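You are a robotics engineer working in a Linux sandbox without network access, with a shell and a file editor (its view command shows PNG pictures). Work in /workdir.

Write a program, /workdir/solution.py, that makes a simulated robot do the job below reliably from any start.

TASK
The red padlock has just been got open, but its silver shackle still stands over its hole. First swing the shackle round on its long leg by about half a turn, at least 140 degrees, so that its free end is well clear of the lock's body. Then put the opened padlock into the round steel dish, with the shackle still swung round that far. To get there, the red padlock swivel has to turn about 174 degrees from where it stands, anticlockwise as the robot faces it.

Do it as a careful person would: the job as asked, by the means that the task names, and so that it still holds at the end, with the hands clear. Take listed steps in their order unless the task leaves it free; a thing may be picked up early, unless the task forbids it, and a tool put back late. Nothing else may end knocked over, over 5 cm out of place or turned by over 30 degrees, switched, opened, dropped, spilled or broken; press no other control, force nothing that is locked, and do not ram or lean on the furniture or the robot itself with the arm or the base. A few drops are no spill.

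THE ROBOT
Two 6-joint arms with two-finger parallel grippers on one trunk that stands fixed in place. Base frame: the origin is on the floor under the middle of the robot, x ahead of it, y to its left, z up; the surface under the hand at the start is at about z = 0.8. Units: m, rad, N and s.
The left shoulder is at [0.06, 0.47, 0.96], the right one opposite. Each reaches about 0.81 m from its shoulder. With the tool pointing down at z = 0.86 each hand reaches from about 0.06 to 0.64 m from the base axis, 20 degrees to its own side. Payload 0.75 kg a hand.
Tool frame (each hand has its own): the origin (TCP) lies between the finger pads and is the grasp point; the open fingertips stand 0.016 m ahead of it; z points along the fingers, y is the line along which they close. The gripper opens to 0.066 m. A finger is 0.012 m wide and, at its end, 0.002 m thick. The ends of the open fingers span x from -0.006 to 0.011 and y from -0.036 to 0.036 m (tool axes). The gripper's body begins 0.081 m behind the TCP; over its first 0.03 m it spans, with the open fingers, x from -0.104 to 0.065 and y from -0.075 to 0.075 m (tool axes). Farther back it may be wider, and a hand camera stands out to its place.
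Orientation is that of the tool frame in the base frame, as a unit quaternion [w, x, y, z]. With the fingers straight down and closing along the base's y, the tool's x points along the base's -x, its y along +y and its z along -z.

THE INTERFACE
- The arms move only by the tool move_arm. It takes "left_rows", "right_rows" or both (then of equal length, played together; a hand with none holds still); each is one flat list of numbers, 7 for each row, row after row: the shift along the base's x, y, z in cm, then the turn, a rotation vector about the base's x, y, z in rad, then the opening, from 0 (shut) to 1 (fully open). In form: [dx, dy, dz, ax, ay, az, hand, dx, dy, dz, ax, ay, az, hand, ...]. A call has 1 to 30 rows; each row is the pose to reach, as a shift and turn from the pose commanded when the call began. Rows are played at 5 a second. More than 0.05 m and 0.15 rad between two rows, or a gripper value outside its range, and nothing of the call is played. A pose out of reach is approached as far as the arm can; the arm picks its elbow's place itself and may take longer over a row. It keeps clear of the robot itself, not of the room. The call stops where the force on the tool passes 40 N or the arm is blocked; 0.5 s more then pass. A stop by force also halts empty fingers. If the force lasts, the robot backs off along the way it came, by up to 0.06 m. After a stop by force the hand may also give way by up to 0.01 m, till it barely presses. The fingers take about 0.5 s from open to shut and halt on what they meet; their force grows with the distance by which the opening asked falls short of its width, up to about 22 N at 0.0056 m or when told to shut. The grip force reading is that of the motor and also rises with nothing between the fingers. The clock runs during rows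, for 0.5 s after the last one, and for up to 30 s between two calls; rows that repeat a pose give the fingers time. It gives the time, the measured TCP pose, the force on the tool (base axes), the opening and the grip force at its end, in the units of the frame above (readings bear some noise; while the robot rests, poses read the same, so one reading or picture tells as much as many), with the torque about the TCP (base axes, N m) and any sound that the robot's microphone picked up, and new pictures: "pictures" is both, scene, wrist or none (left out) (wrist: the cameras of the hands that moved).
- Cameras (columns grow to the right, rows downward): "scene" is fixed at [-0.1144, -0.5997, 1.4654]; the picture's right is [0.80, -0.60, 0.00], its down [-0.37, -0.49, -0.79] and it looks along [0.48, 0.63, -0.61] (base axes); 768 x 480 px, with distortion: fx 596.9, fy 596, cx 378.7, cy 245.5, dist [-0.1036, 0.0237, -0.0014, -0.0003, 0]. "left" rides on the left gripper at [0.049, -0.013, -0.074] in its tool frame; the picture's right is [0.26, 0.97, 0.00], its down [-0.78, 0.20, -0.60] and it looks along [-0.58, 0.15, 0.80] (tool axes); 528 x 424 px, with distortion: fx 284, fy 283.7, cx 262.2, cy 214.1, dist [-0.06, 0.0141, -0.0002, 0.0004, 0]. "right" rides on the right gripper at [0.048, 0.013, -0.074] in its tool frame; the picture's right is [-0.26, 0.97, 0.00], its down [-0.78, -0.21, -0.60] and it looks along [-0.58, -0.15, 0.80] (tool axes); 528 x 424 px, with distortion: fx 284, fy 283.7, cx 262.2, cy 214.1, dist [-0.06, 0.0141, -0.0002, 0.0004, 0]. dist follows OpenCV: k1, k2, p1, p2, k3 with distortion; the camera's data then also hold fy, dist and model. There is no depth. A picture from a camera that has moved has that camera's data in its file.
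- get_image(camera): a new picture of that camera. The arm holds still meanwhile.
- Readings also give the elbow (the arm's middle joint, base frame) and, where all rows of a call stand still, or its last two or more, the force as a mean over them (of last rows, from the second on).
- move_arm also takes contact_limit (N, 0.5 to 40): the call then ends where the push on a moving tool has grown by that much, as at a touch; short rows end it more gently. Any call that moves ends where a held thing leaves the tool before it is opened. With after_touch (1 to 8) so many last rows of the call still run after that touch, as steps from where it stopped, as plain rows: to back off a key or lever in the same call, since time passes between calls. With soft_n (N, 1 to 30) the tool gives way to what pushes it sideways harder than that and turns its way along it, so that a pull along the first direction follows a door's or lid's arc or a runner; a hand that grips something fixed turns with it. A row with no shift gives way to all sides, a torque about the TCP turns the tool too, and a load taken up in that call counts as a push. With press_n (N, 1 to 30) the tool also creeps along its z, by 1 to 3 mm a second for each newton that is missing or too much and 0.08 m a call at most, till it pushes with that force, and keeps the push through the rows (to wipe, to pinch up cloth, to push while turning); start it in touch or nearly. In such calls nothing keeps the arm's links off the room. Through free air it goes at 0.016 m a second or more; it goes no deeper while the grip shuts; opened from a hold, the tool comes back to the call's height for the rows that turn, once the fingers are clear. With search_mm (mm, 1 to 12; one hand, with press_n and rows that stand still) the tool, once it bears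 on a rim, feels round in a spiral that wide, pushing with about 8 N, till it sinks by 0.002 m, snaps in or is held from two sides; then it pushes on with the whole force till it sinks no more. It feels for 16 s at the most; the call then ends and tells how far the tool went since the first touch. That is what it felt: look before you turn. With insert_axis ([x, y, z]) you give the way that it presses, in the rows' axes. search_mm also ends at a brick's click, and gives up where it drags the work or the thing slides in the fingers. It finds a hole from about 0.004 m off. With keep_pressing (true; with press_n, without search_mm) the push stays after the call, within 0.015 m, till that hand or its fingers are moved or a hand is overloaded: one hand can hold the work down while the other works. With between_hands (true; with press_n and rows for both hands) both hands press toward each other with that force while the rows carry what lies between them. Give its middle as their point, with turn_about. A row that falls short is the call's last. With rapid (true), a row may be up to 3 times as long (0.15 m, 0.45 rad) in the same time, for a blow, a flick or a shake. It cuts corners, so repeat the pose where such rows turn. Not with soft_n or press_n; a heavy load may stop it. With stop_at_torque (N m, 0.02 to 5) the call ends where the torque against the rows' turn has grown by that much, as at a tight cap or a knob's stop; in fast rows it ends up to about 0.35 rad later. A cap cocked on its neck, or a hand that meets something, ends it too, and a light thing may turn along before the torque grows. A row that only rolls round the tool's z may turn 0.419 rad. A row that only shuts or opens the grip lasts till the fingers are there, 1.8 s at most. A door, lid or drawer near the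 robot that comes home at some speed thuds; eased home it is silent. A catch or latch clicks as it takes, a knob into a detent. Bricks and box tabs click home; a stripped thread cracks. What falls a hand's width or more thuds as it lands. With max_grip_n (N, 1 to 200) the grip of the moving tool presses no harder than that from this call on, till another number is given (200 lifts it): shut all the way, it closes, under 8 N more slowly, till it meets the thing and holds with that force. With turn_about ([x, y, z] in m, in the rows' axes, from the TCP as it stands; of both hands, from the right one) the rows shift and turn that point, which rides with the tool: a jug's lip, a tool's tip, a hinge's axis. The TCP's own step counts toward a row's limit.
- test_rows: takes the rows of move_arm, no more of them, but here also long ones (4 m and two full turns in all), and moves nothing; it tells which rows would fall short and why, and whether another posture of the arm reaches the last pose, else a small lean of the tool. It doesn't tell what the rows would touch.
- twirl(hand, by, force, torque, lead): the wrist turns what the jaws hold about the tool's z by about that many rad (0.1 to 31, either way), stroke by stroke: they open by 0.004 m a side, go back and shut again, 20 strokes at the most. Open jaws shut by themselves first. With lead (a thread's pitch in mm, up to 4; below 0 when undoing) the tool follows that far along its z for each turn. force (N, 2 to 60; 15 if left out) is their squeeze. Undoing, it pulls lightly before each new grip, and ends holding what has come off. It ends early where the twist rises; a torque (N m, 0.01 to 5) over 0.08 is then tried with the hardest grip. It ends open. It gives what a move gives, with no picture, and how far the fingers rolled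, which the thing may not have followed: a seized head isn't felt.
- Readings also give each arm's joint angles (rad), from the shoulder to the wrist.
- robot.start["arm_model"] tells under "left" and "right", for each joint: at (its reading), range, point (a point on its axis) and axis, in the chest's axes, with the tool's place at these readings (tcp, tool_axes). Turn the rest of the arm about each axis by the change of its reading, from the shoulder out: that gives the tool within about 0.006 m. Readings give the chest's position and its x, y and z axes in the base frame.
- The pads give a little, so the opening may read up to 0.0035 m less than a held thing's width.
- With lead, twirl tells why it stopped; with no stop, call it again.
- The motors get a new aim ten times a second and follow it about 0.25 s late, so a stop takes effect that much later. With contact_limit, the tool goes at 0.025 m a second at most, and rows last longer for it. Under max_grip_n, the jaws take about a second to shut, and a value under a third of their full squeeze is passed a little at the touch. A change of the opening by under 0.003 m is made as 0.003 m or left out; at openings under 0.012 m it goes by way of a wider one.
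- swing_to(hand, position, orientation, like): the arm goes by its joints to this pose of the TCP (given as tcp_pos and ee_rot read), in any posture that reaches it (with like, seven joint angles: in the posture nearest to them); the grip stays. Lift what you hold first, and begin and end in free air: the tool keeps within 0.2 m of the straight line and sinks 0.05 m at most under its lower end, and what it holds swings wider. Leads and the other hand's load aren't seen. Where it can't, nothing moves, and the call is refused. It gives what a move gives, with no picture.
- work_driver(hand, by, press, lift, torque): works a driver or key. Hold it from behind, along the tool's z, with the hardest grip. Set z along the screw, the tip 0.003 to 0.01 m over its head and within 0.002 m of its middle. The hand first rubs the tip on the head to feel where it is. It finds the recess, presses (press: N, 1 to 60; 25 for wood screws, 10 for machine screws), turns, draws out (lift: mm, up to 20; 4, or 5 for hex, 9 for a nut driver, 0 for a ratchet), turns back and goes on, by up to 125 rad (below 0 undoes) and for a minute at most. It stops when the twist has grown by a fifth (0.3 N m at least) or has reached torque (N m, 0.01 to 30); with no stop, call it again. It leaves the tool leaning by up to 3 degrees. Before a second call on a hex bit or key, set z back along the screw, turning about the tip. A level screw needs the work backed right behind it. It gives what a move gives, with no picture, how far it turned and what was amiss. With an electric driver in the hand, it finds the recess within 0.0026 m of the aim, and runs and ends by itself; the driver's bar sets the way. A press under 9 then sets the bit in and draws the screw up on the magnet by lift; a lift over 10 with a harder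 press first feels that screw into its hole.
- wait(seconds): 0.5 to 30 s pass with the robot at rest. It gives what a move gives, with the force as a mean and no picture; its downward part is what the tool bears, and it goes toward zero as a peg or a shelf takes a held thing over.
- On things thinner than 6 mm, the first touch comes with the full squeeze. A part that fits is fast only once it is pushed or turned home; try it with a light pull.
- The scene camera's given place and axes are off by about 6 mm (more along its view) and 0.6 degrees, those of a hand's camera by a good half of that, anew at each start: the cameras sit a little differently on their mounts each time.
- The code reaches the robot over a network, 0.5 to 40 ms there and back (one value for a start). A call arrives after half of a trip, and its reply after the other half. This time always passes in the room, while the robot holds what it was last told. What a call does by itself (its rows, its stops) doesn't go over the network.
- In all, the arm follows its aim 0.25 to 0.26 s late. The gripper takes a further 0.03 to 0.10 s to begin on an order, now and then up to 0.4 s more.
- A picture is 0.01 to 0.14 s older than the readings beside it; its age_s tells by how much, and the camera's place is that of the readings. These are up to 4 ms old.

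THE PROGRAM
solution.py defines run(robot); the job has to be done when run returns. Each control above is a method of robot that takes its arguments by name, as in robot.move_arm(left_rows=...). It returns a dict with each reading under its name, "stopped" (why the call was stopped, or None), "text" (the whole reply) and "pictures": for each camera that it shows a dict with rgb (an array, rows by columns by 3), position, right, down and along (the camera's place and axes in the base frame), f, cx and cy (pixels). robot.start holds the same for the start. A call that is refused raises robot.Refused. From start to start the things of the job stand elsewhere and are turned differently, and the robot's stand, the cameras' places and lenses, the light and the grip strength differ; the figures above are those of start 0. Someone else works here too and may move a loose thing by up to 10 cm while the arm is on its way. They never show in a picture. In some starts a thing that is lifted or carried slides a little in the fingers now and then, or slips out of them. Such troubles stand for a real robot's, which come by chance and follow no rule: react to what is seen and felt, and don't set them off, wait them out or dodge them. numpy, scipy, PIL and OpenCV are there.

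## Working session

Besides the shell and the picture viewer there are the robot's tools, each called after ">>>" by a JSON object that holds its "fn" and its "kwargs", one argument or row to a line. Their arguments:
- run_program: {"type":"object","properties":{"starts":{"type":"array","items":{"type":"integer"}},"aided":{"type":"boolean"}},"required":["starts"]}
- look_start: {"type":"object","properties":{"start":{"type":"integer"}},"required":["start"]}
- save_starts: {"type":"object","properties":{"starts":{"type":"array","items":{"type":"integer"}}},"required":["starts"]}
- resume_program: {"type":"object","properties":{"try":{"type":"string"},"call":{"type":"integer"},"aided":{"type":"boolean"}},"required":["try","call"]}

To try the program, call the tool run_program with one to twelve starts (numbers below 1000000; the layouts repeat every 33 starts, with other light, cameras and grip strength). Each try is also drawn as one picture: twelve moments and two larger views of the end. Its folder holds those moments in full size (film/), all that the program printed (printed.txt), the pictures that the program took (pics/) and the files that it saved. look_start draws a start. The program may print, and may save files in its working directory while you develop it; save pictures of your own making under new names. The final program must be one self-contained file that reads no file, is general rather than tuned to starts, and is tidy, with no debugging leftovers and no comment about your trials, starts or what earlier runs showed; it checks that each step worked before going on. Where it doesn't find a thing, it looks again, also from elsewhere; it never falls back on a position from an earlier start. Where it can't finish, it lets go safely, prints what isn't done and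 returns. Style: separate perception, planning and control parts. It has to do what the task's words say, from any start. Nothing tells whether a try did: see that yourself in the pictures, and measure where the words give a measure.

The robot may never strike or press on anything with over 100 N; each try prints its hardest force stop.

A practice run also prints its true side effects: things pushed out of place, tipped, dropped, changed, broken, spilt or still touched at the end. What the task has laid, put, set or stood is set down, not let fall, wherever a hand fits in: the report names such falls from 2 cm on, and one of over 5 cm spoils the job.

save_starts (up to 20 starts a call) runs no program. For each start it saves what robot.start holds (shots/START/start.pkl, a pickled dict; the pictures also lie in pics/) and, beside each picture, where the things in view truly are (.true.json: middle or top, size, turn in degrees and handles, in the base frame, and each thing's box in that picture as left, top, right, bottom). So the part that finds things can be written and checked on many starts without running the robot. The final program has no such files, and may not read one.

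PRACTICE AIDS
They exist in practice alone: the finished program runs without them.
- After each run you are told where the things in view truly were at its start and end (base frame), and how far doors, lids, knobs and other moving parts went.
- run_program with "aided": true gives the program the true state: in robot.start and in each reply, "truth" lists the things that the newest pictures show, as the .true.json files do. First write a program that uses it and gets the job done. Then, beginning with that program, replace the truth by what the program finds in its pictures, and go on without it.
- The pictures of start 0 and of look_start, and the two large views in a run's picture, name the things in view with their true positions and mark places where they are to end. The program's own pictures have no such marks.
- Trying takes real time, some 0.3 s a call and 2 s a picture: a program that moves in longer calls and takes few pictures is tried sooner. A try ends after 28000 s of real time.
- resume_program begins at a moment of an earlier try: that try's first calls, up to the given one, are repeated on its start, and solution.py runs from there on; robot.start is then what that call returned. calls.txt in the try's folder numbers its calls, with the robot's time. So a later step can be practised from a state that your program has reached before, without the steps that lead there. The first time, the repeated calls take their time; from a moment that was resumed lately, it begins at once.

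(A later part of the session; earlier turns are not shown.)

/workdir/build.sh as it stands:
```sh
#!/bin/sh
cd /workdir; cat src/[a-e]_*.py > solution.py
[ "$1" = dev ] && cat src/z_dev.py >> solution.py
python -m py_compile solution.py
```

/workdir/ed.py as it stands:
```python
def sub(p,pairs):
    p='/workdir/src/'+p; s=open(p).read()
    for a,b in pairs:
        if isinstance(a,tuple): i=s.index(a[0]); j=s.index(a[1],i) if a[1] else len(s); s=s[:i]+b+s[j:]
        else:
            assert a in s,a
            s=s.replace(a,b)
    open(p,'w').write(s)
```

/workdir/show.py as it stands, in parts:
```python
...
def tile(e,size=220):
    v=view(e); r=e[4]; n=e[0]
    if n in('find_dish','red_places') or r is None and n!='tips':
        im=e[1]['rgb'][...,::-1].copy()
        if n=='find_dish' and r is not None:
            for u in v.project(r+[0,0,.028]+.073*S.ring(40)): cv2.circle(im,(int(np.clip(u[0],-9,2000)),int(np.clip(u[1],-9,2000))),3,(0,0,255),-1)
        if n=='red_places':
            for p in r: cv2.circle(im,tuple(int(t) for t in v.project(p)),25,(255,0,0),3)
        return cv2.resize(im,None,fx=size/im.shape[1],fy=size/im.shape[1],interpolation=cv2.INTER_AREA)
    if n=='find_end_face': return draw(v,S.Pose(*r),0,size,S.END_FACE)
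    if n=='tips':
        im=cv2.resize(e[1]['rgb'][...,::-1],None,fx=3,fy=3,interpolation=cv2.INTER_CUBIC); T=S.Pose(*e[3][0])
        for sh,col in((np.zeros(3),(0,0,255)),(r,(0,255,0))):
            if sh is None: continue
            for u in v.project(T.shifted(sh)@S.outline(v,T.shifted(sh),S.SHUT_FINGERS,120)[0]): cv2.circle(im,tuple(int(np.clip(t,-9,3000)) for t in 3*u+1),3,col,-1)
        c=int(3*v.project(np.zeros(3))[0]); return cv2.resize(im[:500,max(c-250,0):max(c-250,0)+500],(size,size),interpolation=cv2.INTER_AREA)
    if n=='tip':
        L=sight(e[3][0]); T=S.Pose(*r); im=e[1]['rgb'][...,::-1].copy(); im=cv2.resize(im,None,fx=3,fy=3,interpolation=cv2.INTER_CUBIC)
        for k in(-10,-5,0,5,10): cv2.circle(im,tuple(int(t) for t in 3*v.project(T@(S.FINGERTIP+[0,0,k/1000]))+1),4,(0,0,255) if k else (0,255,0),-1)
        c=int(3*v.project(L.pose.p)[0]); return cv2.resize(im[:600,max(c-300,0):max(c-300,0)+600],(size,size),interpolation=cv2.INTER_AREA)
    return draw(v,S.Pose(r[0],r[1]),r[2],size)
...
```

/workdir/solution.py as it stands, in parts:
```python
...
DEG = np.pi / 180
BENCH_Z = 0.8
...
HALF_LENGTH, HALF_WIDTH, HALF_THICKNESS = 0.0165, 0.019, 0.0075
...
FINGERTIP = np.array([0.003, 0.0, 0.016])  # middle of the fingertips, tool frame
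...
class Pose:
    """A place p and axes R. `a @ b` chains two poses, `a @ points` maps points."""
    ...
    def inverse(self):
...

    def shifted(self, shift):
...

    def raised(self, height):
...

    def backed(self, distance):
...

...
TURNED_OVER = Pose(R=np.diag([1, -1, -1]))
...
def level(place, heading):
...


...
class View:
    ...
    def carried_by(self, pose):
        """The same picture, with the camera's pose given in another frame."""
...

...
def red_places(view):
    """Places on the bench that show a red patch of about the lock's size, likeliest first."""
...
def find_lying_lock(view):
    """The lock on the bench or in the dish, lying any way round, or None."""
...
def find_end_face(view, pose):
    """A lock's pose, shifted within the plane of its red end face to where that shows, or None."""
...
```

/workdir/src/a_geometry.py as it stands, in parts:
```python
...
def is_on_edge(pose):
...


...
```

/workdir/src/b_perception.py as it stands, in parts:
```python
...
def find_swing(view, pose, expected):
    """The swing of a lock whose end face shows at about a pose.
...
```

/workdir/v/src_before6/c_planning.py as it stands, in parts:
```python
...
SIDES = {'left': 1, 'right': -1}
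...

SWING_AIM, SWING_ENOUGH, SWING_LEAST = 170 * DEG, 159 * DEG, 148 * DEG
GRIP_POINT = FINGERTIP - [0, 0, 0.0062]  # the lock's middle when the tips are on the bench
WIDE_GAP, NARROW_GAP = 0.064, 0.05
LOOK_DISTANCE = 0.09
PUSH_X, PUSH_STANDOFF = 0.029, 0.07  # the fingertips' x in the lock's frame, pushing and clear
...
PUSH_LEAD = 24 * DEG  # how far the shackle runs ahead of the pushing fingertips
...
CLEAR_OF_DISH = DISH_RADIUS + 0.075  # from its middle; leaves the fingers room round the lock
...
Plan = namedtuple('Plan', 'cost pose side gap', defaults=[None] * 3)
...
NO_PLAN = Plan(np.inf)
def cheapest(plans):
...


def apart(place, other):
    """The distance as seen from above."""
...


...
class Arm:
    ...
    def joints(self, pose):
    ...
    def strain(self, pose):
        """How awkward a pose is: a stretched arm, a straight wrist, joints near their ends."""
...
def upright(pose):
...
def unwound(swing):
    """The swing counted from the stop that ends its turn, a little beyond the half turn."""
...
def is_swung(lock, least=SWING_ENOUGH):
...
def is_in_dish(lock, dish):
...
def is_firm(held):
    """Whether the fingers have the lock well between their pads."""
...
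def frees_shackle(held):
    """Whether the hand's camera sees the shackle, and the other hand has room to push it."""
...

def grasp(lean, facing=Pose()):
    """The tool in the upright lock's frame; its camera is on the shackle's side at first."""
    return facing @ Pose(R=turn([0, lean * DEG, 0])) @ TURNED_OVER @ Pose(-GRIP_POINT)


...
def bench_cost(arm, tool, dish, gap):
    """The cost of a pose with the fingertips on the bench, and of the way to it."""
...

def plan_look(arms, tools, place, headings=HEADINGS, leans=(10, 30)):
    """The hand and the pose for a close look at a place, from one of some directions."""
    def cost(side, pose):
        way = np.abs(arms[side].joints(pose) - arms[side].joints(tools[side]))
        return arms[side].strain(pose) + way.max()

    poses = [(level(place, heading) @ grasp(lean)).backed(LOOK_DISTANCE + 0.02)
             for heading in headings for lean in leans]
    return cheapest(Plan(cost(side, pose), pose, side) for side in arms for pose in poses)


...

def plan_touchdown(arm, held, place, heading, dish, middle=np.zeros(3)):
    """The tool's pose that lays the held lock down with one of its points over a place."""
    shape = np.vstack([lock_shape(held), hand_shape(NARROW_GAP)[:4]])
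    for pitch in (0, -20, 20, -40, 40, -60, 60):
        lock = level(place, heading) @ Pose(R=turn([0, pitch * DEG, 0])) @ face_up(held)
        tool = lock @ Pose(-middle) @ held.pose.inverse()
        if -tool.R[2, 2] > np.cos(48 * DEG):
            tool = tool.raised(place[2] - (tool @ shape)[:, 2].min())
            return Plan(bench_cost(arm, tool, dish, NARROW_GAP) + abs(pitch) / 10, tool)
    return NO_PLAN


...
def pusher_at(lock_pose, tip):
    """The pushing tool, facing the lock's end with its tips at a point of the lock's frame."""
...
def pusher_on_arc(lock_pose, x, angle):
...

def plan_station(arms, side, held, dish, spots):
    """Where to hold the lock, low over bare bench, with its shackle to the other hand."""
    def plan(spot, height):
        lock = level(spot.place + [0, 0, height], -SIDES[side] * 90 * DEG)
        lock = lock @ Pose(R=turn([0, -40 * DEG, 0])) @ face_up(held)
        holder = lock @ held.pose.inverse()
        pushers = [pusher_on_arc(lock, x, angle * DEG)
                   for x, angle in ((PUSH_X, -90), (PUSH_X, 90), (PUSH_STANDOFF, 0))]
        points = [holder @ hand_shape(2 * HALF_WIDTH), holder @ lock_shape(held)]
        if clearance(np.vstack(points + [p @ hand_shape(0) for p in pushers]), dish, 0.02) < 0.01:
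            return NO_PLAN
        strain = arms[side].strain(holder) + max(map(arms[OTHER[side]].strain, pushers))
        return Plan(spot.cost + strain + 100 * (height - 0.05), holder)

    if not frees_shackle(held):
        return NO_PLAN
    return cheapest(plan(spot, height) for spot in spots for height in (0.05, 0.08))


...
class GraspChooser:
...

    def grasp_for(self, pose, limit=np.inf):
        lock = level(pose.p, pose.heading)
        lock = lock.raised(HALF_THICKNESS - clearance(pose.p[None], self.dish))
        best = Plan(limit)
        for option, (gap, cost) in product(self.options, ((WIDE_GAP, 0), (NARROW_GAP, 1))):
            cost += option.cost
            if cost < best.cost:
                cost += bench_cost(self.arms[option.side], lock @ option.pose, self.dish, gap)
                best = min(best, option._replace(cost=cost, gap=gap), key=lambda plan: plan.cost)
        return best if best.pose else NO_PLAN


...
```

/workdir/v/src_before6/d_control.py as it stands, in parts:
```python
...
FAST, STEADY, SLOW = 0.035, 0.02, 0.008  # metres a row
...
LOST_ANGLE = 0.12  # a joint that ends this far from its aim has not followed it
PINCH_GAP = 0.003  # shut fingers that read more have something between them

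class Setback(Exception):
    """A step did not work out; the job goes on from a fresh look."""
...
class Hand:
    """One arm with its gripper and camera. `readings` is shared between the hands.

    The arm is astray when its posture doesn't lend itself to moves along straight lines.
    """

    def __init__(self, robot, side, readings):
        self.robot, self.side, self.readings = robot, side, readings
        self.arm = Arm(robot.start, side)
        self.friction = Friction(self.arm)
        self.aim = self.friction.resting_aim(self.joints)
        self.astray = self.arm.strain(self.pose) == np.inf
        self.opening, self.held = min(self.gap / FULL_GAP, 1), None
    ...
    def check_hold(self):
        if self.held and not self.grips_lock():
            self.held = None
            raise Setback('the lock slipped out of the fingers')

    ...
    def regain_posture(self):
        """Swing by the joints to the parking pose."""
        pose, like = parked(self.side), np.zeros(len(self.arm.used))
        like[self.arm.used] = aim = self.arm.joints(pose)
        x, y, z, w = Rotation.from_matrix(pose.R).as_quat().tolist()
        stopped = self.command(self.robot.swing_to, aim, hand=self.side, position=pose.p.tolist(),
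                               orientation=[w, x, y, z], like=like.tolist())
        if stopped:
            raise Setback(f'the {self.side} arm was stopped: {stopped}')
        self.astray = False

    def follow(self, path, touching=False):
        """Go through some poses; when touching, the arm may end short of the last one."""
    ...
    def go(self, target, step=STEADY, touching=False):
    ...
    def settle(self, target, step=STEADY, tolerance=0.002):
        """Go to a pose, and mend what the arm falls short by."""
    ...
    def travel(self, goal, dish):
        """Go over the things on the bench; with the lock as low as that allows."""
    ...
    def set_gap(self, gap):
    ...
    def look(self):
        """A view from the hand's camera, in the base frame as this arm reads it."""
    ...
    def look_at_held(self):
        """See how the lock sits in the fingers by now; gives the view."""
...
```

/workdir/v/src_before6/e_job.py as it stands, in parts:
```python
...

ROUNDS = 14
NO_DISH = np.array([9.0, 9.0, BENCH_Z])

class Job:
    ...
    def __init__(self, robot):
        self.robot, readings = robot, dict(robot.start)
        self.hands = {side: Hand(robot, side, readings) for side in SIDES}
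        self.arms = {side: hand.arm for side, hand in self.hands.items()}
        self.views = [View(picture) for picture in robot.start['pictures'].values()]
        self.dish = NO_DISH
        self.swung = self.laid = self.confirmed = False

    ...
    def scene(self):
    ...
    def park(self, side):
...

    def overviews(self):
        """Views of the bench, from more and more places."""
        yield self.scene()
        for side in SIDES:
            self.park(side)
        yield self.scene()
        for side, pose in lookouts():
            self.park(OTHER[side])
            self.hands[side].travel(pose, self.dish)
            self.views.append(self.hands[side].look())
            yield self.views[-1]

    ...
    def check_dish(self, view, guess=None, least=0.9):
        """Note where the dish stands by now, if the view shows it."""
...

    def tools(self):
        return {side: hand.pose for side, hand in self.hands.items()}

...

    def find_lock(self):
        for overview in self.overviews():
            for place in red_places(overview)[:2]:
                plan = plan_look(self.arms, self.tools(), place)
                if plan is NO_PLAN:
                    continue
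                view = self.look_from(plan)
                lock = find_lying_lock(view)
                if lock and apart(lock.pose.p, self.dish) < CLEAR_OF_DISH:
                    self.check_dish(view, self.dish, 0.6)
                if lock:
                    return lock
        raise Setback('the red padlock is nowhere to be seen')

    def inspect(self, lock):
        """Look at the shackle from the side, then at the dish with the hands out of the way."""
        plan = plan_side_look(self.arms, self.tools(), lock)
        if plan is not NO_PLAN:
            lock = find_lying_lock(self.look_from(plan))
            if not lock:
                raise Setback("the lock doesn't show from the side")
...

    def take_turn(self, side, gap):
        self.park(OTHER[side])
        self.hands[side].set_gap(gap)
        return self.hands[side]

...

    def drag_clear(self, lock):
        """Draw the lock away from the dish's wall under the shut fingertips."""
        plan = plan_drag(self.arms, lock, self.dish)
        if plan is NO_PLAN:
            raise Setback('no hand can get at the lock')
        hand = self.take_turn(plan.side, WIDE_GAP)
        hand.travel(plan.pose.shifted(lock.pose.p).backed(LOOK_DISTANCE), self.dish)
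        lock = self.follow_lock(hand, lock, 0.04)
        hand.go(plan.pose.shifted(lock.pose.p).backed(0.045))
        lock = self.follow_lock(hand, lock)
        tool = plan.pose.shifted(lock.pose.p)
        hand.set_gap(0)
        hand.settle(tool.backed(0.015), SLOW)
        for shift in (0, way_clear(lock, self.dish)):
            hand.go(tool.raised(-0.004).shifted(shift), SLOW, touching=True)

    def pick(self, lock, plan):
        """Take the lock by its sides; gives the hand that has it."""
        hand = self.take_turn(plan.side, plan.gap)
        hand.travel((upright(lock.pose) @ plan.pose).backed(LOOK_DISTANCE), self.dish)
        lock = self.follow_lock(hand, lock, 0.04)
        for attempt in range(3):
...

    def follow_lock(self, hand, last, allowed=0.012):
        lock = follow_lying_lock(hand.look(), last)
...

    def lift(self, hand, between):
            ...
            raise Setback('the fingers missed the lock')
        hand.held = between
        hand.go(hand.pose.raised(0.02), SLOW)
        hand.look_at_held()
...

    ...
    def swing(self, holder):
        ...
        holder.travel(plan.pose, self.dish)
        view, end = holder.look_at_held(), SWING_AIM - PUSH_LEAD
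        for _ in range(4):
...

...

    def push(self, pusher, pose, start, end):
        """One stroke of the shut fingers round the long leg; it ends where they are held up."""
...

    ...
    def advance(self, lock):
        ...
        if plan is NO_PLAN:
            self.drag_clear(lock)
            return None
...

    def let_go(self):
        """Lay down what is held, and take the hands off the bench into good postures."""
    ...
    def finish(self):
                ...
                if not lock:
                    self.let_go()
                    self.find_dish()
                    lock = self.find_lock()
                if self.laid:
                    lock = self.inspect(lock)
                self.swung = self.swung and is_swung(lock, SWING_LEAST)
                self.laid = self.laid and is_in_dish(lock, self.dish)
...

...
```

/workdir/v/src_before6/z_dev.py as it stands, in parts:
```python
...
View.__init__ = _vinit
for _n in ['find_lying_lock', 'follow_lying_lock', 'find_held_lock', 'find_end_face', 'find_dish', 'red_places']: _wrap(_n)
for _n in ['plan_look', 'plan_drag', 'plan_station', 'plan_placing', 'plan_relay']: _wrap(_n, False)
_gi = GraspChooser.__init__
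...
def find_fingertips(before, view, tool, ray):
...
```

```bash
cd /workdir; python - <<'E'
from ed import sub
sub('c_planning.py',[
("170 * DEG, 159 * DEG, 148 * DEG","170 * DEG, 159 * DEG, 140 * DEG"),
(("def plan_look(","def plan_touchdown("),'''def plan_look(arms, tools, place, earlier):
    """The hand and the pose for a close look at a place, rather not as some earlier ones."""
    def cost(side, pose):
        way = np.abs(arms[side].joints(pose) - arms[side].joints(tools[side]))
        likeness = sum(max(pose.R[:, 0] @ other.R[:, 0], 0) ** 2 for other in earlier)
        return arms[side].strain(pose) + way.max() + 2 * likeness

    poses = [(level(place, heading) @ grasp(lean)).backed(LOOK_DISTANCE + 0.02)
             for heading in HEADINGS for lean in (10, 30)]
    return cheapest(Plan(cost(side, pose), pose, side) for side in arms for pose in poses)


def freeing_stroke(lock, dish):
    """Where shut fingertips start, from the lock's middle, and how they move to free it.

    A lock on its edge is tipped flat, with the shackle upward. Any other is drawn away
    from the dish's wall, on whichever side of that it lies.
    """
    if is_on_edge(lock.pose):
        back = lock.pose.R[:, 2] * [1, 1, 0] * np.copysign(1, np.sin(lock.swing))
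        return 0.026 * back + [0, 0, 0.007], -0.046 * back
    out = (lock.pose.p - dish) * [1, 1, 0]
    way = -out if is_in_dish(lock, dish) else out * (CLEAR_OF_DISH / np.linalg.norm(out) - 1)
    return 0.008 * way / np.linalg.norm(way) + [0, 0, HALF_THICKNESS - 0.004], way


def plan_freeing(arms, lock, dish):
    """The hand, and its pose from the lock's middle, at the start of the freeing stroke."""
    def cost(side, pose):
        return max(bench_cost(arms[side], pose.shifted(lock.pose.p + shift), dish, 0)
                   for shift in (0, way))

    start, way = freeing_stroke(lock, dish)
    return cheapest(Plan(cost(side, pose) + lean / 15, pose, side)
                    for side, heading, lean in product(arms, HEADINGS, (0, 15, 30, 45))
                    for pose in [level(start, heading) @ grasp(lean) @ Pose(GRIP_POINT - FINGERTIP)])


'''),
("    def grasp_for(self, pose, limit=np.inf):\n","    def grasp_for(self, pose, limit=np.inf):\n        if is_on_edge(pose):\n            return NO_PLAN\n"),
("def plan_station(",'''def pusher_facing(lock_pose, mount):
    """The pushing tool, clear of the shackle, with its camera in line with the lock's middle."""
    return pusher_at(upright(lock_pose), np.array([PUSH_STANDOFF + 0.005, -mount.p[1], 0]))


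def plan_station('''),
])
sub('d_control.py',[
("    The arm is astray when its posture doesn't lend itself to moves along straight lines.\n","    The arm is astray when its posture doesn't lend itself to moves along straight lines, or\n    when a stop has left in doubt what it is aiming for.\n"),
("""            self.held = None
            raise Setback('the lock slipped""","""            self.held, self.astray = None, True
            raise Setback('the lock slipped"""),
("""            if stopped:
                raise Setback(f'the {self.side} arm was stopped: {stopped}')
        if not touching:
""","""            if stopped:
                self.astray = True
                raise Setback(f'the {self.side} arm was stopped: {stopped}')
        if not touching and not self.astray:
"""),
('        """Swing by the joints to the parking pose."""\n','        """Rise clear of the bench, and swing by the joints to the parking pose."""\n        self.go(self.pose.raised(max(FREE_AIR_Z - self.pose.p[2], 0)), touching=True)\n'),
("PINCH_GAP = 0.003","FREE_AIR_Z = BENCH_Z + 0.16\nPINCH_GAP = 0.003"),
])
sub('e_job.py',[
("        self.dish = NO_DISH\n","        self.dish, self.looks = NO_DISH, []\n"),
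(("    def tools(self):","    def take_turn("),'''    def find_lock(self):
        """Look closely at red things; from new directions for as long as no grasp comes of it."""
        for overview in self.overviews():
            for place in red_places(overview)[:2]:
                tools = {side: hand.pose for side, hand in self.hands.items()}
                plan = plan_look(self.arms, tools, place, self.looks)
                if plan is NO_PLAN:
                    continue
                hand = self.take_turn(plan.side, WIDE_GAP)
                hand.travel(plan.pose, self.dish)
                self.looks.append(plan.pose)
                self.views.append(hand.look())
                lock = find_lying_lock(self.views[-1])
                if lock and apart(lock.pose.p, self.dish) < CLEAR_OF_DISH:
                    self.check_dish(self.views[-1], self.dish, 0.6)
                if lock:
                    return lock
        raise Setback('the red padlock is nowhere to be seen')

'''),
(("    def drag_clear(","    def pick("),'''    def free(self, lock):
        """Move a lock that can't be grasped as it lies with the shut fingertips."""
        plan = plan_freeing(self.arms, lock, self.dish)
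        if plan is NO_PLAN:
            raise Setback('no hand can get at the lock')
        _, way = freeing_stroke(lock, self.dish)
        hand = self.take_turn(plan.side, WIDE_GAP)
        hand.travel(plan.pose.shifted(lock.pose.p).backed(LOOK_DISTANCE), self.dish)
        lock = self.follow_lock(hand, lock, 0.04)
        hand.go(plan.pose.shifted(lock.pose.p).backed(0.05))
        lock = self.follow_lock(hand, lock)
        tool = plan.pose.shifted(lock.pose.p)
        hand.set_gap(0)
        hand.settle(tool.backed(0.02), SLOW)
        for shift in (0, way):
            hand.go(tool.shifted(shift), SLOW, touching=True)

'''),
("allowed=0.012","allowed=0.018"),
("        hand.held = between\n","        hand.held, self.looks = between, []\n"),
(("        view, end = holder.look_at_held()","    def push("),'''        end = SWING_AIM - PUSH_LEAD
        for stroke in range(STROKES + 1):
            before = holder.look_at_held()
            if not (is_firm(holder.held) and frees_shackle(holder.held)):
                break
            view, pose = self.face_lock(holder, pusher)
            holder.held = holder.held._replace(swing=find_swing(view, pose, holder.held.swing))
            self.swung = is_swung(holder.held)
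            if self.swung or stroke == STROKES:
                break
            short = SWING_AIM - unwound(holder.held.swing)
            if stroke and short < 45 * DEG:
                end = min(end + 0.8 * short, SWING_AIM)
            start = min(unwound(holder.held.swing) - 60 * DEG, -70 * DEG)
            self.push(pusher, self.line_up(holder, before, pusher, view, pose, start), start, end)
        self.park(pusher.side)

    def face_lock(self, holder, pusher):
        """Look at the lock's end; gives the view and the lock's pose as the pusher reads it."""
        pose = holder.pose @ holder.held.pose
        if np.linalg.norm(pusher.pose.p - pose.p) > 0.15:
            pusher.travel(pusher_facing(pose, pusher.mount).backed(0.04), self.dish)
        for _ in range(2):
            pusher.go(pusher_facing(pose, pusher.mount))
            view = pusher.look()
            pose = find_end_face(view, pose)
            if not pose:
                raise Setback("the pushing hand doesn't see the lock's end")
        return view, pose

    def line_up(self, holder, before, pusher, view, pose, angle):
        """Bring the shut fingers beside the shackle; gives the lock's pose as they read it.

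        The two arms' readings disagree. The pusher's view tells in which direction the
        lock lies, and the holder's camera how far the fingertips have come since before.
        """
        ray = pose.R.T @ (pose.p - view.pose.p) / np.linalg.norm(pose.p - view.pose.p)
        camera = holder.held.pose.inverse() @ holder.mount
        pusher.settle(pusher_on_arc(pose, PUSH_STANDOFF - 0.01, angle))
        for x in PUSH_X - np.array([0.003, 0.012, 0.021]):
            pusher.settle(pusher_on_arc(pose, x, angle), SLOW, 0.003)
            shift = find_fingertips(before.carried_by(camera), holder.look().carried_by(camera),
                                    pose.inverse() @ pusher.pose, ray)
            if shift is not None:
                return pose @ Pose(-shift)
        return pose

'''),
("self.drag_clear(lock)","self.free(lock)"),
("""                    lock = self.inspect(lock)
""","""                    self.park_both()
                    self.check_dish(self.scene())
"""),
("""        yield self.scene()
        for side in SIDES:
            self.park(side)
        yield self.scene()
""","""        yield self.scene()
        self.park_both()
        yield self.scene()
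"""),
("""        self.let_go()
        for side in SIDES:
            self.park(side)
""","""        self.let_go()
        self.park_both()
"""),
("    def overviews(self):","    def park_both(self):\n        for side in SIDES:\n            self.park(side)\n\n    def overviews(self):"),
("ROUNDS = 14\n","ROUNDS, STROKES = 16, 4\n"),
])
sub('z_dev.py',[("'plan_drag'","'plan_freeing'"),("'find_end_face', 'find_dish'","'find_end_face', 'find_swing', 'find_dish'")])
E
./build.sh dev; awk 'length>100' solution.py | head -30 | cut -c1-130 | head -4; sed -n '/def finish/,/def report/p' src/e_job.py
```

```text
                    for pose in [level(start, heading) @ grasp(lean) @ Pose(GRIP_POINT - FINGERTIP)])
        return f'p{(s.pose.p*1000).round(1)} x{s.pose.R[:,0].round(2)} z{s.pose.R[:,2].round(2)} phi {s.swing/DEG:.0f} b {s.body:.
    if isinstance(s, Pose): return f'p{(s.p*1000).round(1)} x{s.R[:,0].round(2)} z{s.R[:,2].round(2)}'
                v = a[0]; flat = lambda s: (s.pose.p, s.pose.R, s.swing, s.body, s.wire) if isinstance(s, Sighting) else (s.p, s.R
    def finish(self):
        lock = None
        for _ in range(ROUNDS):
            try:
                if not lock:
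                    self.let_go()
                    self.find_dish()
                    lock = self.find_lock()
                if self.laid:
                    self.park_both()
                    self.check_dish(self.scene())
                self.swung = self.swung and is_swung(lock, SWING_LEAST)
                self.laid = self.laid and is_in_dish(lock, self.dish)
                self.confirmed = self.swung and self.laid
                if self.confirmed:
                    break
                lock = self.advance(lock)
            except Setback as setback:
                print(f'Looking again, as {setback}.')
                lock = None
        self.let_go()
        self.park_both()

    def report(self):
```

```bash
cd /workdir; python - <<'E'
from ed import sub
sub('c_planning.py',[("grasp(lean) @ Pose(GRIP_POINT - FINGERTIP)])","grasp(lean, point=FINGERTIP)])"),
("def grasp(lean, facing=Pose()):","def grasp(lean, facing=Pose(), point=GRIP_POINT):"),
("@ TURNED_OVER @ Pose(-GRIP_POINT)","@ TURNED_OVER @ Pose(-point)")])
E
sed -i "s/    if n=='find_end_face': return/    if n=='find_swing': return draw(v,S.Pose(*e[3][0]),r,size,S.END_FACE)\n    if n=='find_end_face': return/" show.py
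./build.sh; awk 'length>100' solution.py | wc -l; ./build.sh dev; cat summ.py
```

```text
0
import json,pickle,glob,numpy as np
for s in range(33):
    d=pickle.load(open(f'shots/{s}/start.pkl','rb'))
    T={}
    for c in ['scene','left','right']:
        for t in json.load(open(f'shots/{s}/pics/000_{c}.true.json'))['things']:
            T.setdefault(t['name'],dict(t,seen=[]))
            if 'box' in t: T[t['name']]['seen'].append(c[0])
    r=T.get('red padlock',{}); sh=T.get('red padlock shackle',{}); di=[v for k,v in T.items() if 'dish' in k]
    print(s,'lock',r.get('centre'),r.get('size'),r.get('yaw'),r.get('tilt'),r.get('seen'),'sh',sh.get('axis'),sh.get('now'),'dish',[(x['name'],x['centre'],x['size'],x['seen']) for x in di])
    print('    ',d['left_tcp_pos'],d['right_tcp_pos'],d['pictures']['scene']['position'],d['chest position'],[ (k,v['centre'][:2]) for k,v in T.items() if 'red' not in k and 'dish' not in k and 'shackle' not in k])
```

>>> {"fn": "run_program", "kwargs": {
  "starts": [231,234,202,244,219,97,222,257]
}}

```text
start 231: the program ran to its end; ended at 189 s after 124 calls; force stops 0; side effects: none; picture: runs/024_start231/film.png
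truly, at the start (base frame, m): red padlock middle [0.389, 0.1, 0.808], turned -90.0 degrees; steel parts dish middle [0.284, -0.211, 0.821], turned -33.0 degrees; red padlock shackle middle [0.354, 0.101, 0.807], slid to 0.008 (shut 0.0, open 0.008); red padlock key middle [0.407, 0.1, 0.808], turned -90.0 degrees; twenty-two millimetre spanner middle [0.488, -0.139, 0.804], turned -88.0 degrees; blue padlock shackle middle [0.582, 0.129, 0.809], slid to 0.0001 (shut 0.0, open 0.009); blue padlock middle [0.612, 0.142, 0.809], turned -65.0 degrees; blue padlock key middle [0.631, 0.15, 0.809], turned -65.0 degrees; twenty-four millimetre spanner middle [0.496, -0.415, 0.805], turned 91.0 degrees; small padlock shackle middle [0.646, -0.232, 0.844], slid to 0.0001 (shut 0.0, open 0.008); small padlock middle [0.646, -0.232, 0.816], turned 145.0 degrees
truly, at the end (base frame, m): red padlock middle [0.274, -0.198, 0.822], turned 95.0 degrees; steel parts dish middle [0.284, -0.211, 0.821], turned -33.0 degrees; red padlock shackle middle [0.312, -0.22, 0.823], slid to 0.008 (shut 0.0, open 0.008); red padlock key middle [0.256, -0.199, 0.822], turned 96.0 degrees; twenty-four millimetre spanner middle [0.496, -0.415, 0.805], turned 91.0 degrees; vice jaw middle [0.57, 0.52, 0.87], slid to -0.0 (shut 0.0, open 0.08); twenty-two millimetre spanner middle [0.488, -0.139, 0.804], turned -88.0 degrees; small padlock shackle middle [0.646, -0.232, 0.844], slid to 0.0001 (shut 0.0, open 0.008); big padlock shackle middle [0.663, -0.484, 0.852], slid to 0.0001 (shut 0.0, open 0.011); small padlock middle [0.646, -0.232, 0.816], turned 145.0 degrees; blue padlock shackle middle [0.582, 0.129, 0.809], slid to 0.0001 (shut 0.0, open 0.009)
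truly, parts that move: red padlock shackle slides from 0 (shut) to 8 (open) mm: 8 at the start, 8 to 8 on the way, 8 at the end; blue padlock shackle slides from 0 (shut) to 9 (open) mm: 0.1 at the start, 0.1 to 0.1 on the way, 0.1 at the end; small padlock shackle slides from 0 (shut) to 8 (open) mm: 0.1 at the start, 0.1 to 0.1 on the way, 0.1 at the end; vice jaw slides from 0 (shut) to 80 (open) mm: -0 at the start, -0 to -0 on the way, -0 at the end; vice screw bar turns from 0 (shut) to 200 (open) degrees: -0 at the start, -0 to -0 on the way, -0 at the end; big padlock shackle slides from 0 (shut) to 11 (open) mm: 0.1 at the start, 0.1 to 0.1 on the way, 0.1 at the end
Looking again, as the lock slipped out of the fingers.
Looking again, as the lock slipped out of the fingers.
Done: the opened padlock lies in the dish.

start 234: the program ran to its end; ended at 123 s after 79 calls; force stops 0; side effects: none; picture: runs/024_start234/film.png
truly, at the start (base frame, m): red padlock middle [0.489, 0.0, 0.808], turned -90.0 degrees; steel parts dish middle [0.376, -0.193, 0.821], turned -117.0 degrees; twenty-two millimetre spanner middle [0.588, -0.239, 0.804], turned -88.0 degrees; red padlock shackle middle [0.454, 0.001, 0.807], slid to 0.008 (shut 0.0, open 0.008); red padlock key middle [0.507, 0.0, 0.808], turned -90.0 degrees; twenty-four millimetre spanner middle [0.596, -0.515, 0.805], turned 91.0 degrees; small padlock shackle middle [0.746, -0.332, 0.844], slid to 0.0001 (shut 0.0, open 0.008); small padlock middle [0.746, -0.332, 0.816], turned 145.0 degrees
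truly, at the end (base frame, m): red padlock middle [0.383, -0.193, 0.822], turned -38.0 degrees; steel parts dish middle [0.376, -0.193, 0.821], turned -117.0 degrees; red padlock shackle middle [0.341, -0.206, 0.821], slid to 0.008 (shut 0.0, open 0.008); red padlock key middle [0.394, -0.179, 0.822], turned -38.0 degrees; twenty-two millimetre spanner middle [0.588, -0.239, 0.804], turned -88.0 degrees; twenty-four millimetre spanner middle [0.596, -0.515, 0.805], turned 91.0 degrees
truly, parts that move: red padlock shackle slides from 0 (shut) to 8 (open) mm: 8 at the start, 8 to 8 on the way, 8 at the end; small padlock shackle slides from 0 (shut) to 8 (open) mm: 0.1 at the start, 0.1 to 0.1 on the way, 0.1 at the end; vice jaw slides from 0 (shut) to 80 (open) mm: -0 at the start, -0 to -0 on the way, -0 at the end; blue padlock shackle slides from 0 (shut) to 9 (open) mm: 0.1 at the start, 0.1 to 0.1 on the way, 0.1 at the end
Done: the opened padlock lies in the dish.

start 202: the program ran to its end; ended at 140 s after 84 calls; force stops 0; side effects: none; picture: runs/024_start202/film.png
truly, at the start (base frame, m): red padlock middle [0.439, 0.0, 0.808], turned -91.0 degrees; steel parts dish middle [0.319, -0.198, 0.821], turned 113.0 degrees; red padlock shackle middle [0.404, 0.001, 0.807], slid to 0.008 (shut 0.0, open 0.008); red padlock key middle [0.457, 0.0, 0.808], turned -91.0 degrees; twenty-two millimetre spanner middle [0.538, -0.239, 0.804], turned -88.0 degrees; small padlock shackle middle [0.696, -0.332, 0.844], slid to 0.0001 (shut 0.0, open 0.008); twenty-four millimetre spanner middle [0.546, -0.515, 0.805], turned 91.0 degrees; small padlock middle [0.696, -0.332, 0.816], turned 145.0 degrees; blue padlock shackle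 middle [0.632, 0.029, 0.809], slid to 0.0001 (shut 0.0, open 0.009)
truly, at the end (base frame, m): red padlock middle [0.347, -0.256, 0.822], turned -29.0 degrees; steel parts dish middle [0.332, -0.256, 0.821], turned 113.0 degrees; red padlock shackle middle [0.308, -0.275, 0.821], slid to 0.008 (shut 0.0, open 0.008); red padlock key middle [0.356, -0.241, 0.822], turned -29.0 degrees; twenty-two millimetre spanner middle [0.538, -0.239, 0.804], turned -88.0 degrees; twenty-four millimetre spanner middle [0.546, -0.515, 0.805], turned 91.0 degrees
truly, parts that move: red padlock shackle slides from 0 (shut) to 8 (open) mm: 8 at the start, 8 to 8 on the way, 8 at the end; small padlock shackle slides from 0 (shut) to 8 (open) mm: 0.1 at the start, 0.1 to 0.1 on the way, 0.1 at the end; blue padlock shackle slides from 0 (shut) to 9 (open) mm: 0.1 at the start, 0.1 to 0.1 on the way, 0.1 at the end; vice jaw slides from 0 (shut) to 80 (open) mm: -0 at the start, -0 to -0 on the way, -0 at the end
Done: the opened padlock lies in the dish.

start 244: the program ran to its end; ended at 126 s after 79 calls; force stops 0; side effects: none; picture: runs/024_start244/film.png
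truly, at the start (base frame, m): red padlock middle [0.439, 0.05, 0.808], turned -90.0 degrees; steel parts dish middle [0.338, -0.131, 0.821], turned 47.0 degrees; red padlock shackle middle [0.404, 0.051, 0.807], slid to 0.008 (shut 0.0, open 0.008); red padlock key middle [0.457, 0.05, 0.808], turned -90.0 degrees; twenty-two millimetre spanner middle [0.538, -0.189, 0.804], turned -88.0 degrees; blue padlock shackle middle [0.632, 0.079, 0.809], slid to 0.0001 (shut 0.0, open 0.009); blue padlock middle [0.662, 0.092, 0.809], turned -65.0 degrees; blue padlock key middle [0.681, 0.1, 0.809], turned -65.0 degrees
truly, at the end (base frame, m): red padlock middle [0.332, -0.117, 0.822], turned 95.0 degrees; steel parts dish middle [0.338, -0.131, 0.821], turned 47.0 degrees; red padlock shackle middle [0.37, -0.14, 0.821], slid to 0.008 (shut 0.0, open 0.008); red padlock key middle [0.314, -0.119, 0.822], turned 95.0 degrees; twenty-four millimetre spanner middle [0.546, -0.465, 0.805], turned 91.0 degrees; twenty-two millimetre spanner middle [0.538, -0.189, 0.804], turned -88.0 degrees; vice jaw middle [0.62, 0.47, 0.87], slid to -0.0 (shut 0.0, open 0.08); vice screw bar middle [0.62, 0.545, 0.846], turned to -0.0 degrees (shut 0.0, open 200.0)
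truly, parts that move: red padlock shackle slides from 0 (shut) to 8 (open) mm: 8 at the start, 8 to 8 on the way, 8 at the end; blue padlock shackle slides from 0 (shut) to 9 (open) mm: 0.1 at the start, 0.1 to 0.1 on the way, 0.1 at the end; small padlock shackle slides from 0 (shut) to 8 (open) mm: 0.1 at the start, 0.1 to 0.1 on the way, 0.1 at the end; vice jaw slides from 0 (shut) to 80 (open) mm: -0 at the start, -0 to -0 on the way, -0 at the end; vice screw bar turns from 0 (shut) to 200 (open) degrees: -0 at the start, -0 to -0 on the way, -0 at the end
Done: the opened padlock lies in the dish.

start 219: the program ran to its end; ended at 140 s after 85 calls; force stops 0; side effects: none; picture: runs/024_start219/film.png
truly, at the start (base frame, m): red padlock middle [0.489, 0.05, 0.808], turned -91.0 degrees; steel parts dish middle [0.398, -0.254, 0.821], turned 29.0 degrees; red padlock shackle middle [0.454, 0.051, 0.807], slid to 0.008 (shut 0.0, open 0.008); red padlock key middle [0.507, 0.05, 0.808], turned -91.0 degrees; twenty-two millimetre spanner middle [0.588, -0.189, 0.804], turned -88.0 degrees; vice screw bar middle [0.67, 0.545, 0.846], turned to -0.0 degrees (shut 0.0, open 200.0); vice jaw middle [0.67, 0.47, 0.87], slid to -0.0 (shut 0.0, open 0.08)
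truly, at the end (base frame, m): red padlock middle [0.399, -0.243, 0.822], turned 65.0 degrees; steel parts dish middle [0.398, -0.254, 0.821], turned 29.0 degrees; red padlock shackle middle [0.42, -0.28, 0.824], slid to 0.008 (shut 0.0, open 0.008); red padlock key middle [0.382, -0.235, 0.822], turned 65.0 degrees; twenty-four millimetre spanner middle [0.596, -0.465, 0.805], turned 91.0 degrees; twenty-two millimetre spanner middle [0.588, -0.189, 0.804], turned -88.0 degrees; vice jaw middle [0.67, 0.47, 0.87], slid to -0.0 (shut 0.0, open 0.08)
truly, parts that move: red padlock shackle slides from 0 (shut) to 8 (open) mm: 8 at the start, 8 to 8 on the way, 8 at the end; vice screw bar turns from 0 (shut) to 200 (open) degrees: -0 at the start, -0 to -0 on the way, -0 at the end; vice jaw slides from 0 (shut) to 80 (open) mm: -0 at the start, -0 to -0 on the way, -0 at the end; blue padlock shackle slides from 0 (shut) to 9 (open) mm: 0.1 at the start, 0.1 to 0.1 on the way, 0.1 at the end; small padlock shackle slides from 0 (shut) to 8 (open) mm: 0.1 at the start, 0.1 to 0.1 on the way, 0.1 at the end
Done: the opened padlock lies in the dish.

start 97: the program ran to its end; ended at 101 s after 62 calls; force stops 0; side effects: none; picture: runs/024_start97/film.png
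truly, at the start (base frame, m): red padlock middle [0.439, 0.0, 0.808], turned -91.0 degrees; steel parts dish middle [0.382, -0.144, 0.821], turned -111.0 degrees; red padlock shackle middle [0.404, 0.001, 0.807], slid to 0.008 (shut 0.0, open 0.008); red padlock key middle [0.457, 0.0, 0.808], turned -91.0 degrees; blue padlock shackle middle [0.632, 0.029, 0.809], slid to 0.0001 (shut 0.0, open 0.009); blue padlock middle [0.662, 0.042, 0.809], turned -65.0 degrees; twenty-two millimetre spanner middle [0.538, -0.239, 0.804], turned -88.0 degrees; blue padlock key middle [0.681, 0.05, 0.809], turned -65.0 degrees
truly, at the end (base frame, m): red padlock middle [0.394, -0.144, 0.822], turned -41.0 degrees; steel parts dish middle [0.382, -0.144, 0.821], turned -111.0 degrees; red padlock shackle middle [0.351, -0.154, 0.822], slid to 0.008 (shut 0.0, open 0.008); red padlock key middle [0.406, -0.13, 0.822], turned -41.0 degrees; twenty-two millimetre spanner middle [0.538, -0.239, 0.804], turned -88.0 degrees; vice jaw middle [0.62, 0.42, 0.87], slid to -0.0 (shut 0.0, open 0.08); twenty-four millimetre spanner middle [0.546, -0.515, 0.805], turned 91.0 degrees; vice screw bar middle [0.62, 0.495, 0.846], turned to -0.0 degrees (shut 0.0, open 200.0)
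truly, parts that move: red padlock shackle slides from 0 (shut) to 8 (open) mm: 8 at the start, 8 to 8 on the way, 8 at the end; blue padlock shackle slides from 0 (shut) to 9 (open) mm: 0.1 at the start, 0.1 to 0.1 on the way, 0.1 at the end; small padlock shackle slides from 0 (shut) to 8 (open) mm: 0.1 at the start, 0.1 to 0.1 on the way, 0.1 at the end; vice jaw slides from 0 (shut) to 80 (open) mm: -0 at the start, -0 to -0 on the way, -0 at the end; vice screw bar turns from 0 (shut) to 200 (open) degrees: -0 at the start, -0 to -0 on the way, -0 at the end
Done: the opened padlock lies in the dish.

start 222: the program ran to its end; ended at 134 s after 84 calls; force stops 0; side effects: none; picture: runs/024_start222/film.png
truly, at the start (base frame, m): red padlock middle [0.439, 0.0, 0.808], turned -91.0 degrees; steel parts dish middle [0.356, -0.354, 0.821], turned -141.0 degrees; red padlock shackle middle [0.404, 0.001, 0.807], slid to 0.008 (shut 0.0, open 0.008); red padlock key middle [0.457, 0.0, 0.808], turned -91.0 degrees; twenty-two millimetre spanner middle [0.538, -0.239, 0.804], turned -88.0 degrees; twenty-four millimetre spanner middle [0.546, -0.515, 0.805], turned 91.0 degrees; blue padlock shackle middle [0.632, 0.029, 0.809], slid to 0.0001 (shut 0.0, open 0.009); blue padlock middle [0.662, 0.042, 0.809], turned -65.0 degrees; small padlock shackle middle [0.696, -0.332, 0.844], slid to 0.0001 (shut 0.0, open 0.008); blue padlock key middle [0.681, 0.05, 0.809], turned -65.0 degrees; small padlock middle [0.696, -0.332, 0.816], turned 145.0 degrees; big padlock shackle middle [0.712, -0.584, 0.852], slid to 0.0001 (shut 0.0, open 0.011)
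truly, at the end (base frame, m): red padlock middle [0.353, -0.365, 0.822], turned -115.0 degrees; steel parts dish middle [0.356, -0.354, 0.821], turned -141.0 degrees; red padlock shackle middle [0.33, -0.328, 0.826], slid to 0.008 (shut 0.0, open 0.008); red padlock key middle [0.369, -0.372, 0.822], turned -115.0 degrees; twenty-two millimetre spanner middle [0.538, -0.239, 0.804], turned -88.0 degrees; twenty-four millimetre spanner middle [0.546, -0.515, 0.805], turned 91.0 degrees
truly, parts that move: red padlock shackle slides from 0 (shut) to 8 (open) mm: 8 at the start, 8 to 8 on the way, 8 at the end; blue padlock shackle slides from 0 (shut) to 9 (open) mm: 0.1 at the start, 0.1 to 0.1 on the way, 0.1 at the end; small padlock shackle slides from 0 (shut) to 8 (open) mm: 0.1 at the start, 0.1 to 0.1 on the way, 0.1 at the end; big padlock shackle slides from 0 (shut) to 11 (open) mm: 0.1 at the start, 0.1 to 0.1 on the way, 0.1 at the end; vice jaw slides from 0 (shut) to 80 (open) mm: -0 at the start, -0 to -0 on the way, -0 at the end
Looking again, as the lock slipped out of the fingers.
Done: the opened padlock lies in the dish.

start 257: the program ran to its end; ended at 131 s after 79 calls; force stops 0; side effects: none; picture: runs/024_start257/film.png
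truly, at the start (base frame, m): red padlock middle [0.439, 0.05, 0.808], turned -90.0 degrees; steel parts dish middle [0.318, -0.136, 0.821], turned 67.0 degrees; red padlock shackle middle [0.404, 0.051, 0.807], slid to 0.008 (shut 0.0, open 0.008); twenty-two millimetre spanner middle [0.538, -0.189, 0.804], turned -88.0 degrees; red padlock key middle [0.457, 0.05, 0.808], turned -90.0 degrees; blue padlock shackle middle [0.632, 0.079, 0.809], slid to 0.0001 (shut 0.0, open 0.009); small padlock shackle middle [0.696, -0.282, 0.844], slid to 0.0001 (shut 0.0, open 0.008); small padlock middle [0.696, -0.282, 0.816], turned 145.0 degrees; twenty-four millimetre spanner middle [0.546, -0.465, 0.805], turned 91.0 degrees
truly, at the end (base frame, m): red padlock middle [0.312, -0.12, 0.822], turned 92.0 degrees; steel parts dish middle [0.318, -0.136, 0.821], turned 67.0 degrees; red padlock shackle middle [0.348, -0.144, 0.822], slid to 0.008 (shut 0.0, open 0.008); red padlock key middle [0.294, -0.12, 0.822], turned 92.0 degrees; twenty-four millimetre spanner middle [0.546, -0.465, 0.805], turned 91.0 degrees; twenty-two millimetre spanner middle [0.538, -0.189, 0.804], turned -88.0 degrees; vice jaw middle [0.62, 0.47, 0.87], slid to -0.0 (shut 0.0, open 0.08)
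truly, parts that move: red padlock shackle slides from 0 (shut) to 8 (open) mm: 8 at the start, 8 to 8 on the way, 8 at the end; blue padlock shackle slides from 0 (shut) to 9 (open) mm: 0.1 at the start, 0.1 to 0.1 on the way, 0.1 at the end; small padlock shackle slides from 0 (shut) to 8 (open) mm: 0.1 at the start, 0.1 to 0.1 on the way, 0.1 at the end; vice jaw slides from 0 (shut) to 80 (open) mm: -0 at the start, -0 to -0 on the way, -0 at the end
Done: the opened padlock lies in the dish.
```

```bash
cd /workdir; ./build.sh; cp solution.py good_024.py; for s in 231 234 202 244 219 97 222 257; do echo "== $s"; grep "find_swing\|find_fingertips\|find_held\|CALL\|Looking\|fit_dish" runs/024_start$s/trace.txt | sed 's/ (.*s)//; s/x\[[^]]*\] z\[[^]]*\]//' | cut -c1-150 | awk '/find_swing/{printf "%s swing %.0f\n",$1,$3*57.3; next}{print}' | paste -sd'|' | sed 's/  */ /g' | fold -w 220; done
```

```text
== 231
 [7] find_held_lock: p[ 4.7 0.4 10.2] phi 0 b 0.61 w 0.97| [9] find_held_lock: p[ 3.9 0.3 10.4] phi -8 b 0.74 w 0.98|[12] swing 10| [13] find_fingertips [-0.9 -4.4 0.3]| [14] find_held_lock: p[ 4. 0.3 10.2] phi 161 b 0.7
9 w 0.99|[17] swing 164| [24] find_held_lock: p[ 3.1 -0.1 10. ] phi 164 b 0.71 w 0.84| CALL ['travel', '_follow', 'follow', 'play'] stopped in row 4 (right hand): the held thing left the tool; the commanded pose is now t
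he measured on|Looking again, as the lock slipped out of the fingers.| CALL ['run', 'finish', 'let_go', 'regain_posture'] None [] [ 0.436 -0.286 1.861 -0.005 1.585 0.433] [ 0.4298 -0.3131 1.8642 0.0004 1.5911 0.| [33] fi
nd_held_lock: p[ 2.1 -0.1 9.7] phi 167 b 0.57 w 0.78| CALL ['travel', '_follow', 'follow', 'play'] stopped in row 4 (right hand): the held thing left the tool; the commanded pose is now the measured on|Looking again, as 
the lock slipped out of the fingers.| CALL ['run', 'finish', 'let_go', 'regain_posture'] None [] [ 0.435 -0.29 1.864 -0.003 1.585 0.435] [ 0.4298 -0.3131 1.8642 0.0004 1.5911 0.| [42] find_held_lock: p[ 3.8 -0.1 10.2] ph
i 168 b 0.74 w 0.83| [44] find_held_lock: p[ 3.9 -0.3 12.1] phi 173 b 0.66 w 0.55| fit_dish [ 0.277 -0.208 0.81 ] support 0.60
== 234
 [7] find_held_lock: p[ 4.2 0.3 10.4] phi -6 b 0.67 w 0.84| [14] find_held_lock: p[ 0.4 -0.3 11.2] phi 1 b 0.69 w 0.95| [16] find_held_lock: p[ 0.4 -0.3 11. ] phi 1 b 0.66 w 0.96|[19] swing 6| [20] find_fingertips [-2.9 
0.1 0.8]| [21] find_held_lock: p[ 1.2 -0.5 10.6] phi 173 b 0.50 w 0.66|[24] swing 172| [26] find_held_lock: p[ 0.4 -0.4 11.5] phi 172 b 0.74 w 0.27| fit_dish [ 0.373 -0.193 0.819] support 0.36
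== 202
 [7] find_held_lock: p[ 3.7 0.2 10.2] phi -7 b 0.59 w 0.99| [9] find_held_lock: p[ 4. 0.2 12.3] phi -11 b 0.71 w 0.96|[12] swing 10| [13] find_fingertips [ 2.8 1.8 -0.7]| [14] find_held_lock: p[ 4. 0.2 12.3] phi 175 b 0.
74 w 1.01|[17] swing -178| [24] find_held_lock: p[ 3.2 -0.2 9.4] phi 166 b 0.69 w 0.72| [26] find_held_lock: p[ 2.8 -0.4 11.4] phi 171 b 0.69 w 0.44| fit_dish [ 0.33 -0.252 0.816] support 0.75| [28] find_held_lock: p[ 2.
7 -0.3 11.7] phi 171 b 0.81 w 0.42| fit_dish [ 0.335 -0.251 0.817] support 0.66
== 244
 [7] find_held_lock: p[ 2.8 0.4 11.1] phi -8 b 0.74 w 0.97| [9] find_held_lock: p[ 3. 0.4 10.8] phi -10 b 0.77 w 0.97|[12] swing 8| [13] find_fingertips [-14.4 -4.3 3.9]| [14] find_held_lock: p[ 3. 0.3 10.8] phi 171 b 0.
80 w 0.98|[17] swing 172| [24] find_held_lock: p[ 6.7 -0.5 9.4] phi 164 b 0.69 w 0.56| [26] find_held_lock: p[ 6.7 -0.6 9.5] phi 167 b 0.71 w 0.52| fit_dish [ 0.335 -0.127 0.821] support 0.68
== 219
 [7] find_held_lock: p[ 2.2 0.5 11.2] phi -7 b 0.59 w 0.97| [9] find_held_lock: p[ 2.4 0.4 11. ] phi -6 b 0.76 w 0.97|[12] swing 4| [13] find_fingertips [-0. -5. -0.]| [14] find_held_lock: p[ 2.4 0.3 11. ] phi 169 b 0.76
 w 1.00|[17] swing 170| [24] find_held_lock: p[ 1.3 -0.3 11.1] phi 169 b 0.73 w 0.92| [26] find_held_lock: p[ 1.5 -0.1 10.7] phi 168 b 0.73 w 0.87| fit_dish [ 0.397 -0.255 0.817] support 0.64
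== 97
 fit_dish [ 0.376 -0.146 0.817] support 0.26| [8] find_held_lock: p[ 5.3 -0.5 11.3] phi 1 b 0.59 w 0.99| [10] find_held_lock: p[ 6.2 -0.5 11.5] phi 4 b 0.59 w 1.00|[13] swing 6| [14] find_fingertips [-6.6 -5.6 2. ]| [15]
 find_held_lock: p[ 5. -0.5 12.4] phi 168 b 0.54 w 0.66|[18] swing -180| [20] find_held_lock: p[ 5.6 -0.4 13.5] phi 169 b 0.77 w 0.25| fit_dish [ 0.382 -0.138 0.822] support 0.42
== 222
 [8] find_held_lock: p[ 3.5 -0.3 10.5] phi 1 b 0.46 w 0.72| [10] find_held_lock: p[ 2.8 -0.4 10.9] phi -0 b 0.54 w 0.71|[13] swing 6| [14] find_fingertips [-0. 0.5 -0. ]| [15] find_held_lock: p[ 4. -0.3 10.2] phi 169 b 0
.50 w 0.47|[18] swing -178| CALL ['travel', '_follow', 'follow', 'play'] stopped in row 7 (right hand): the held thing left the tool; the commanded pose is now the measured on|Looking again, as the lock slipped out of th
e fingers.| CALL ['run', 'finish', 'let_go', 'regain_posture'] None [] [ 0.431 -0.284 1.861 0.005 1.588 0.433] [ 0.4297 -0.3133 1.8643 0.0002 1.5913 0.| [27] find_held_lock: p[ 5.4 -0.3 9.7] phi 167 b 0.67 w 0.43| [29] f
ind_held_lock: p[ 4. -0.5 10. ] phi 158 b 0.51 w 0.37| fit_dish [ 0.354 -0.358 0.817] support 0.55
== 257
 [7] find_held_lock: p[ 2.8 0.3 10.2] phi -2 b 0.59 w 0.71| [9] find_held_lock: p[2.9 0.3 9.9] phi -5 b 0.77 w 0.71|[12] swing 6| [13] find_fingertips [-11.4 -0.4 3. ]| [14] find_held_lock: p[ 2.9 0.2 10. ] phi 170 b 0.7
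6 w 1.01|[17] swing 178| [24] find_held_lock: p[ 2.7 -0.1 10.7] phi 170 b 0.80 w 0.91| [26] find_held_lock: p[ 3.3 -0. 12.4] phi -178 b 0.69 w 0.47| fit_dish [ 0.313 -0.126 0.816] support 0.66
```

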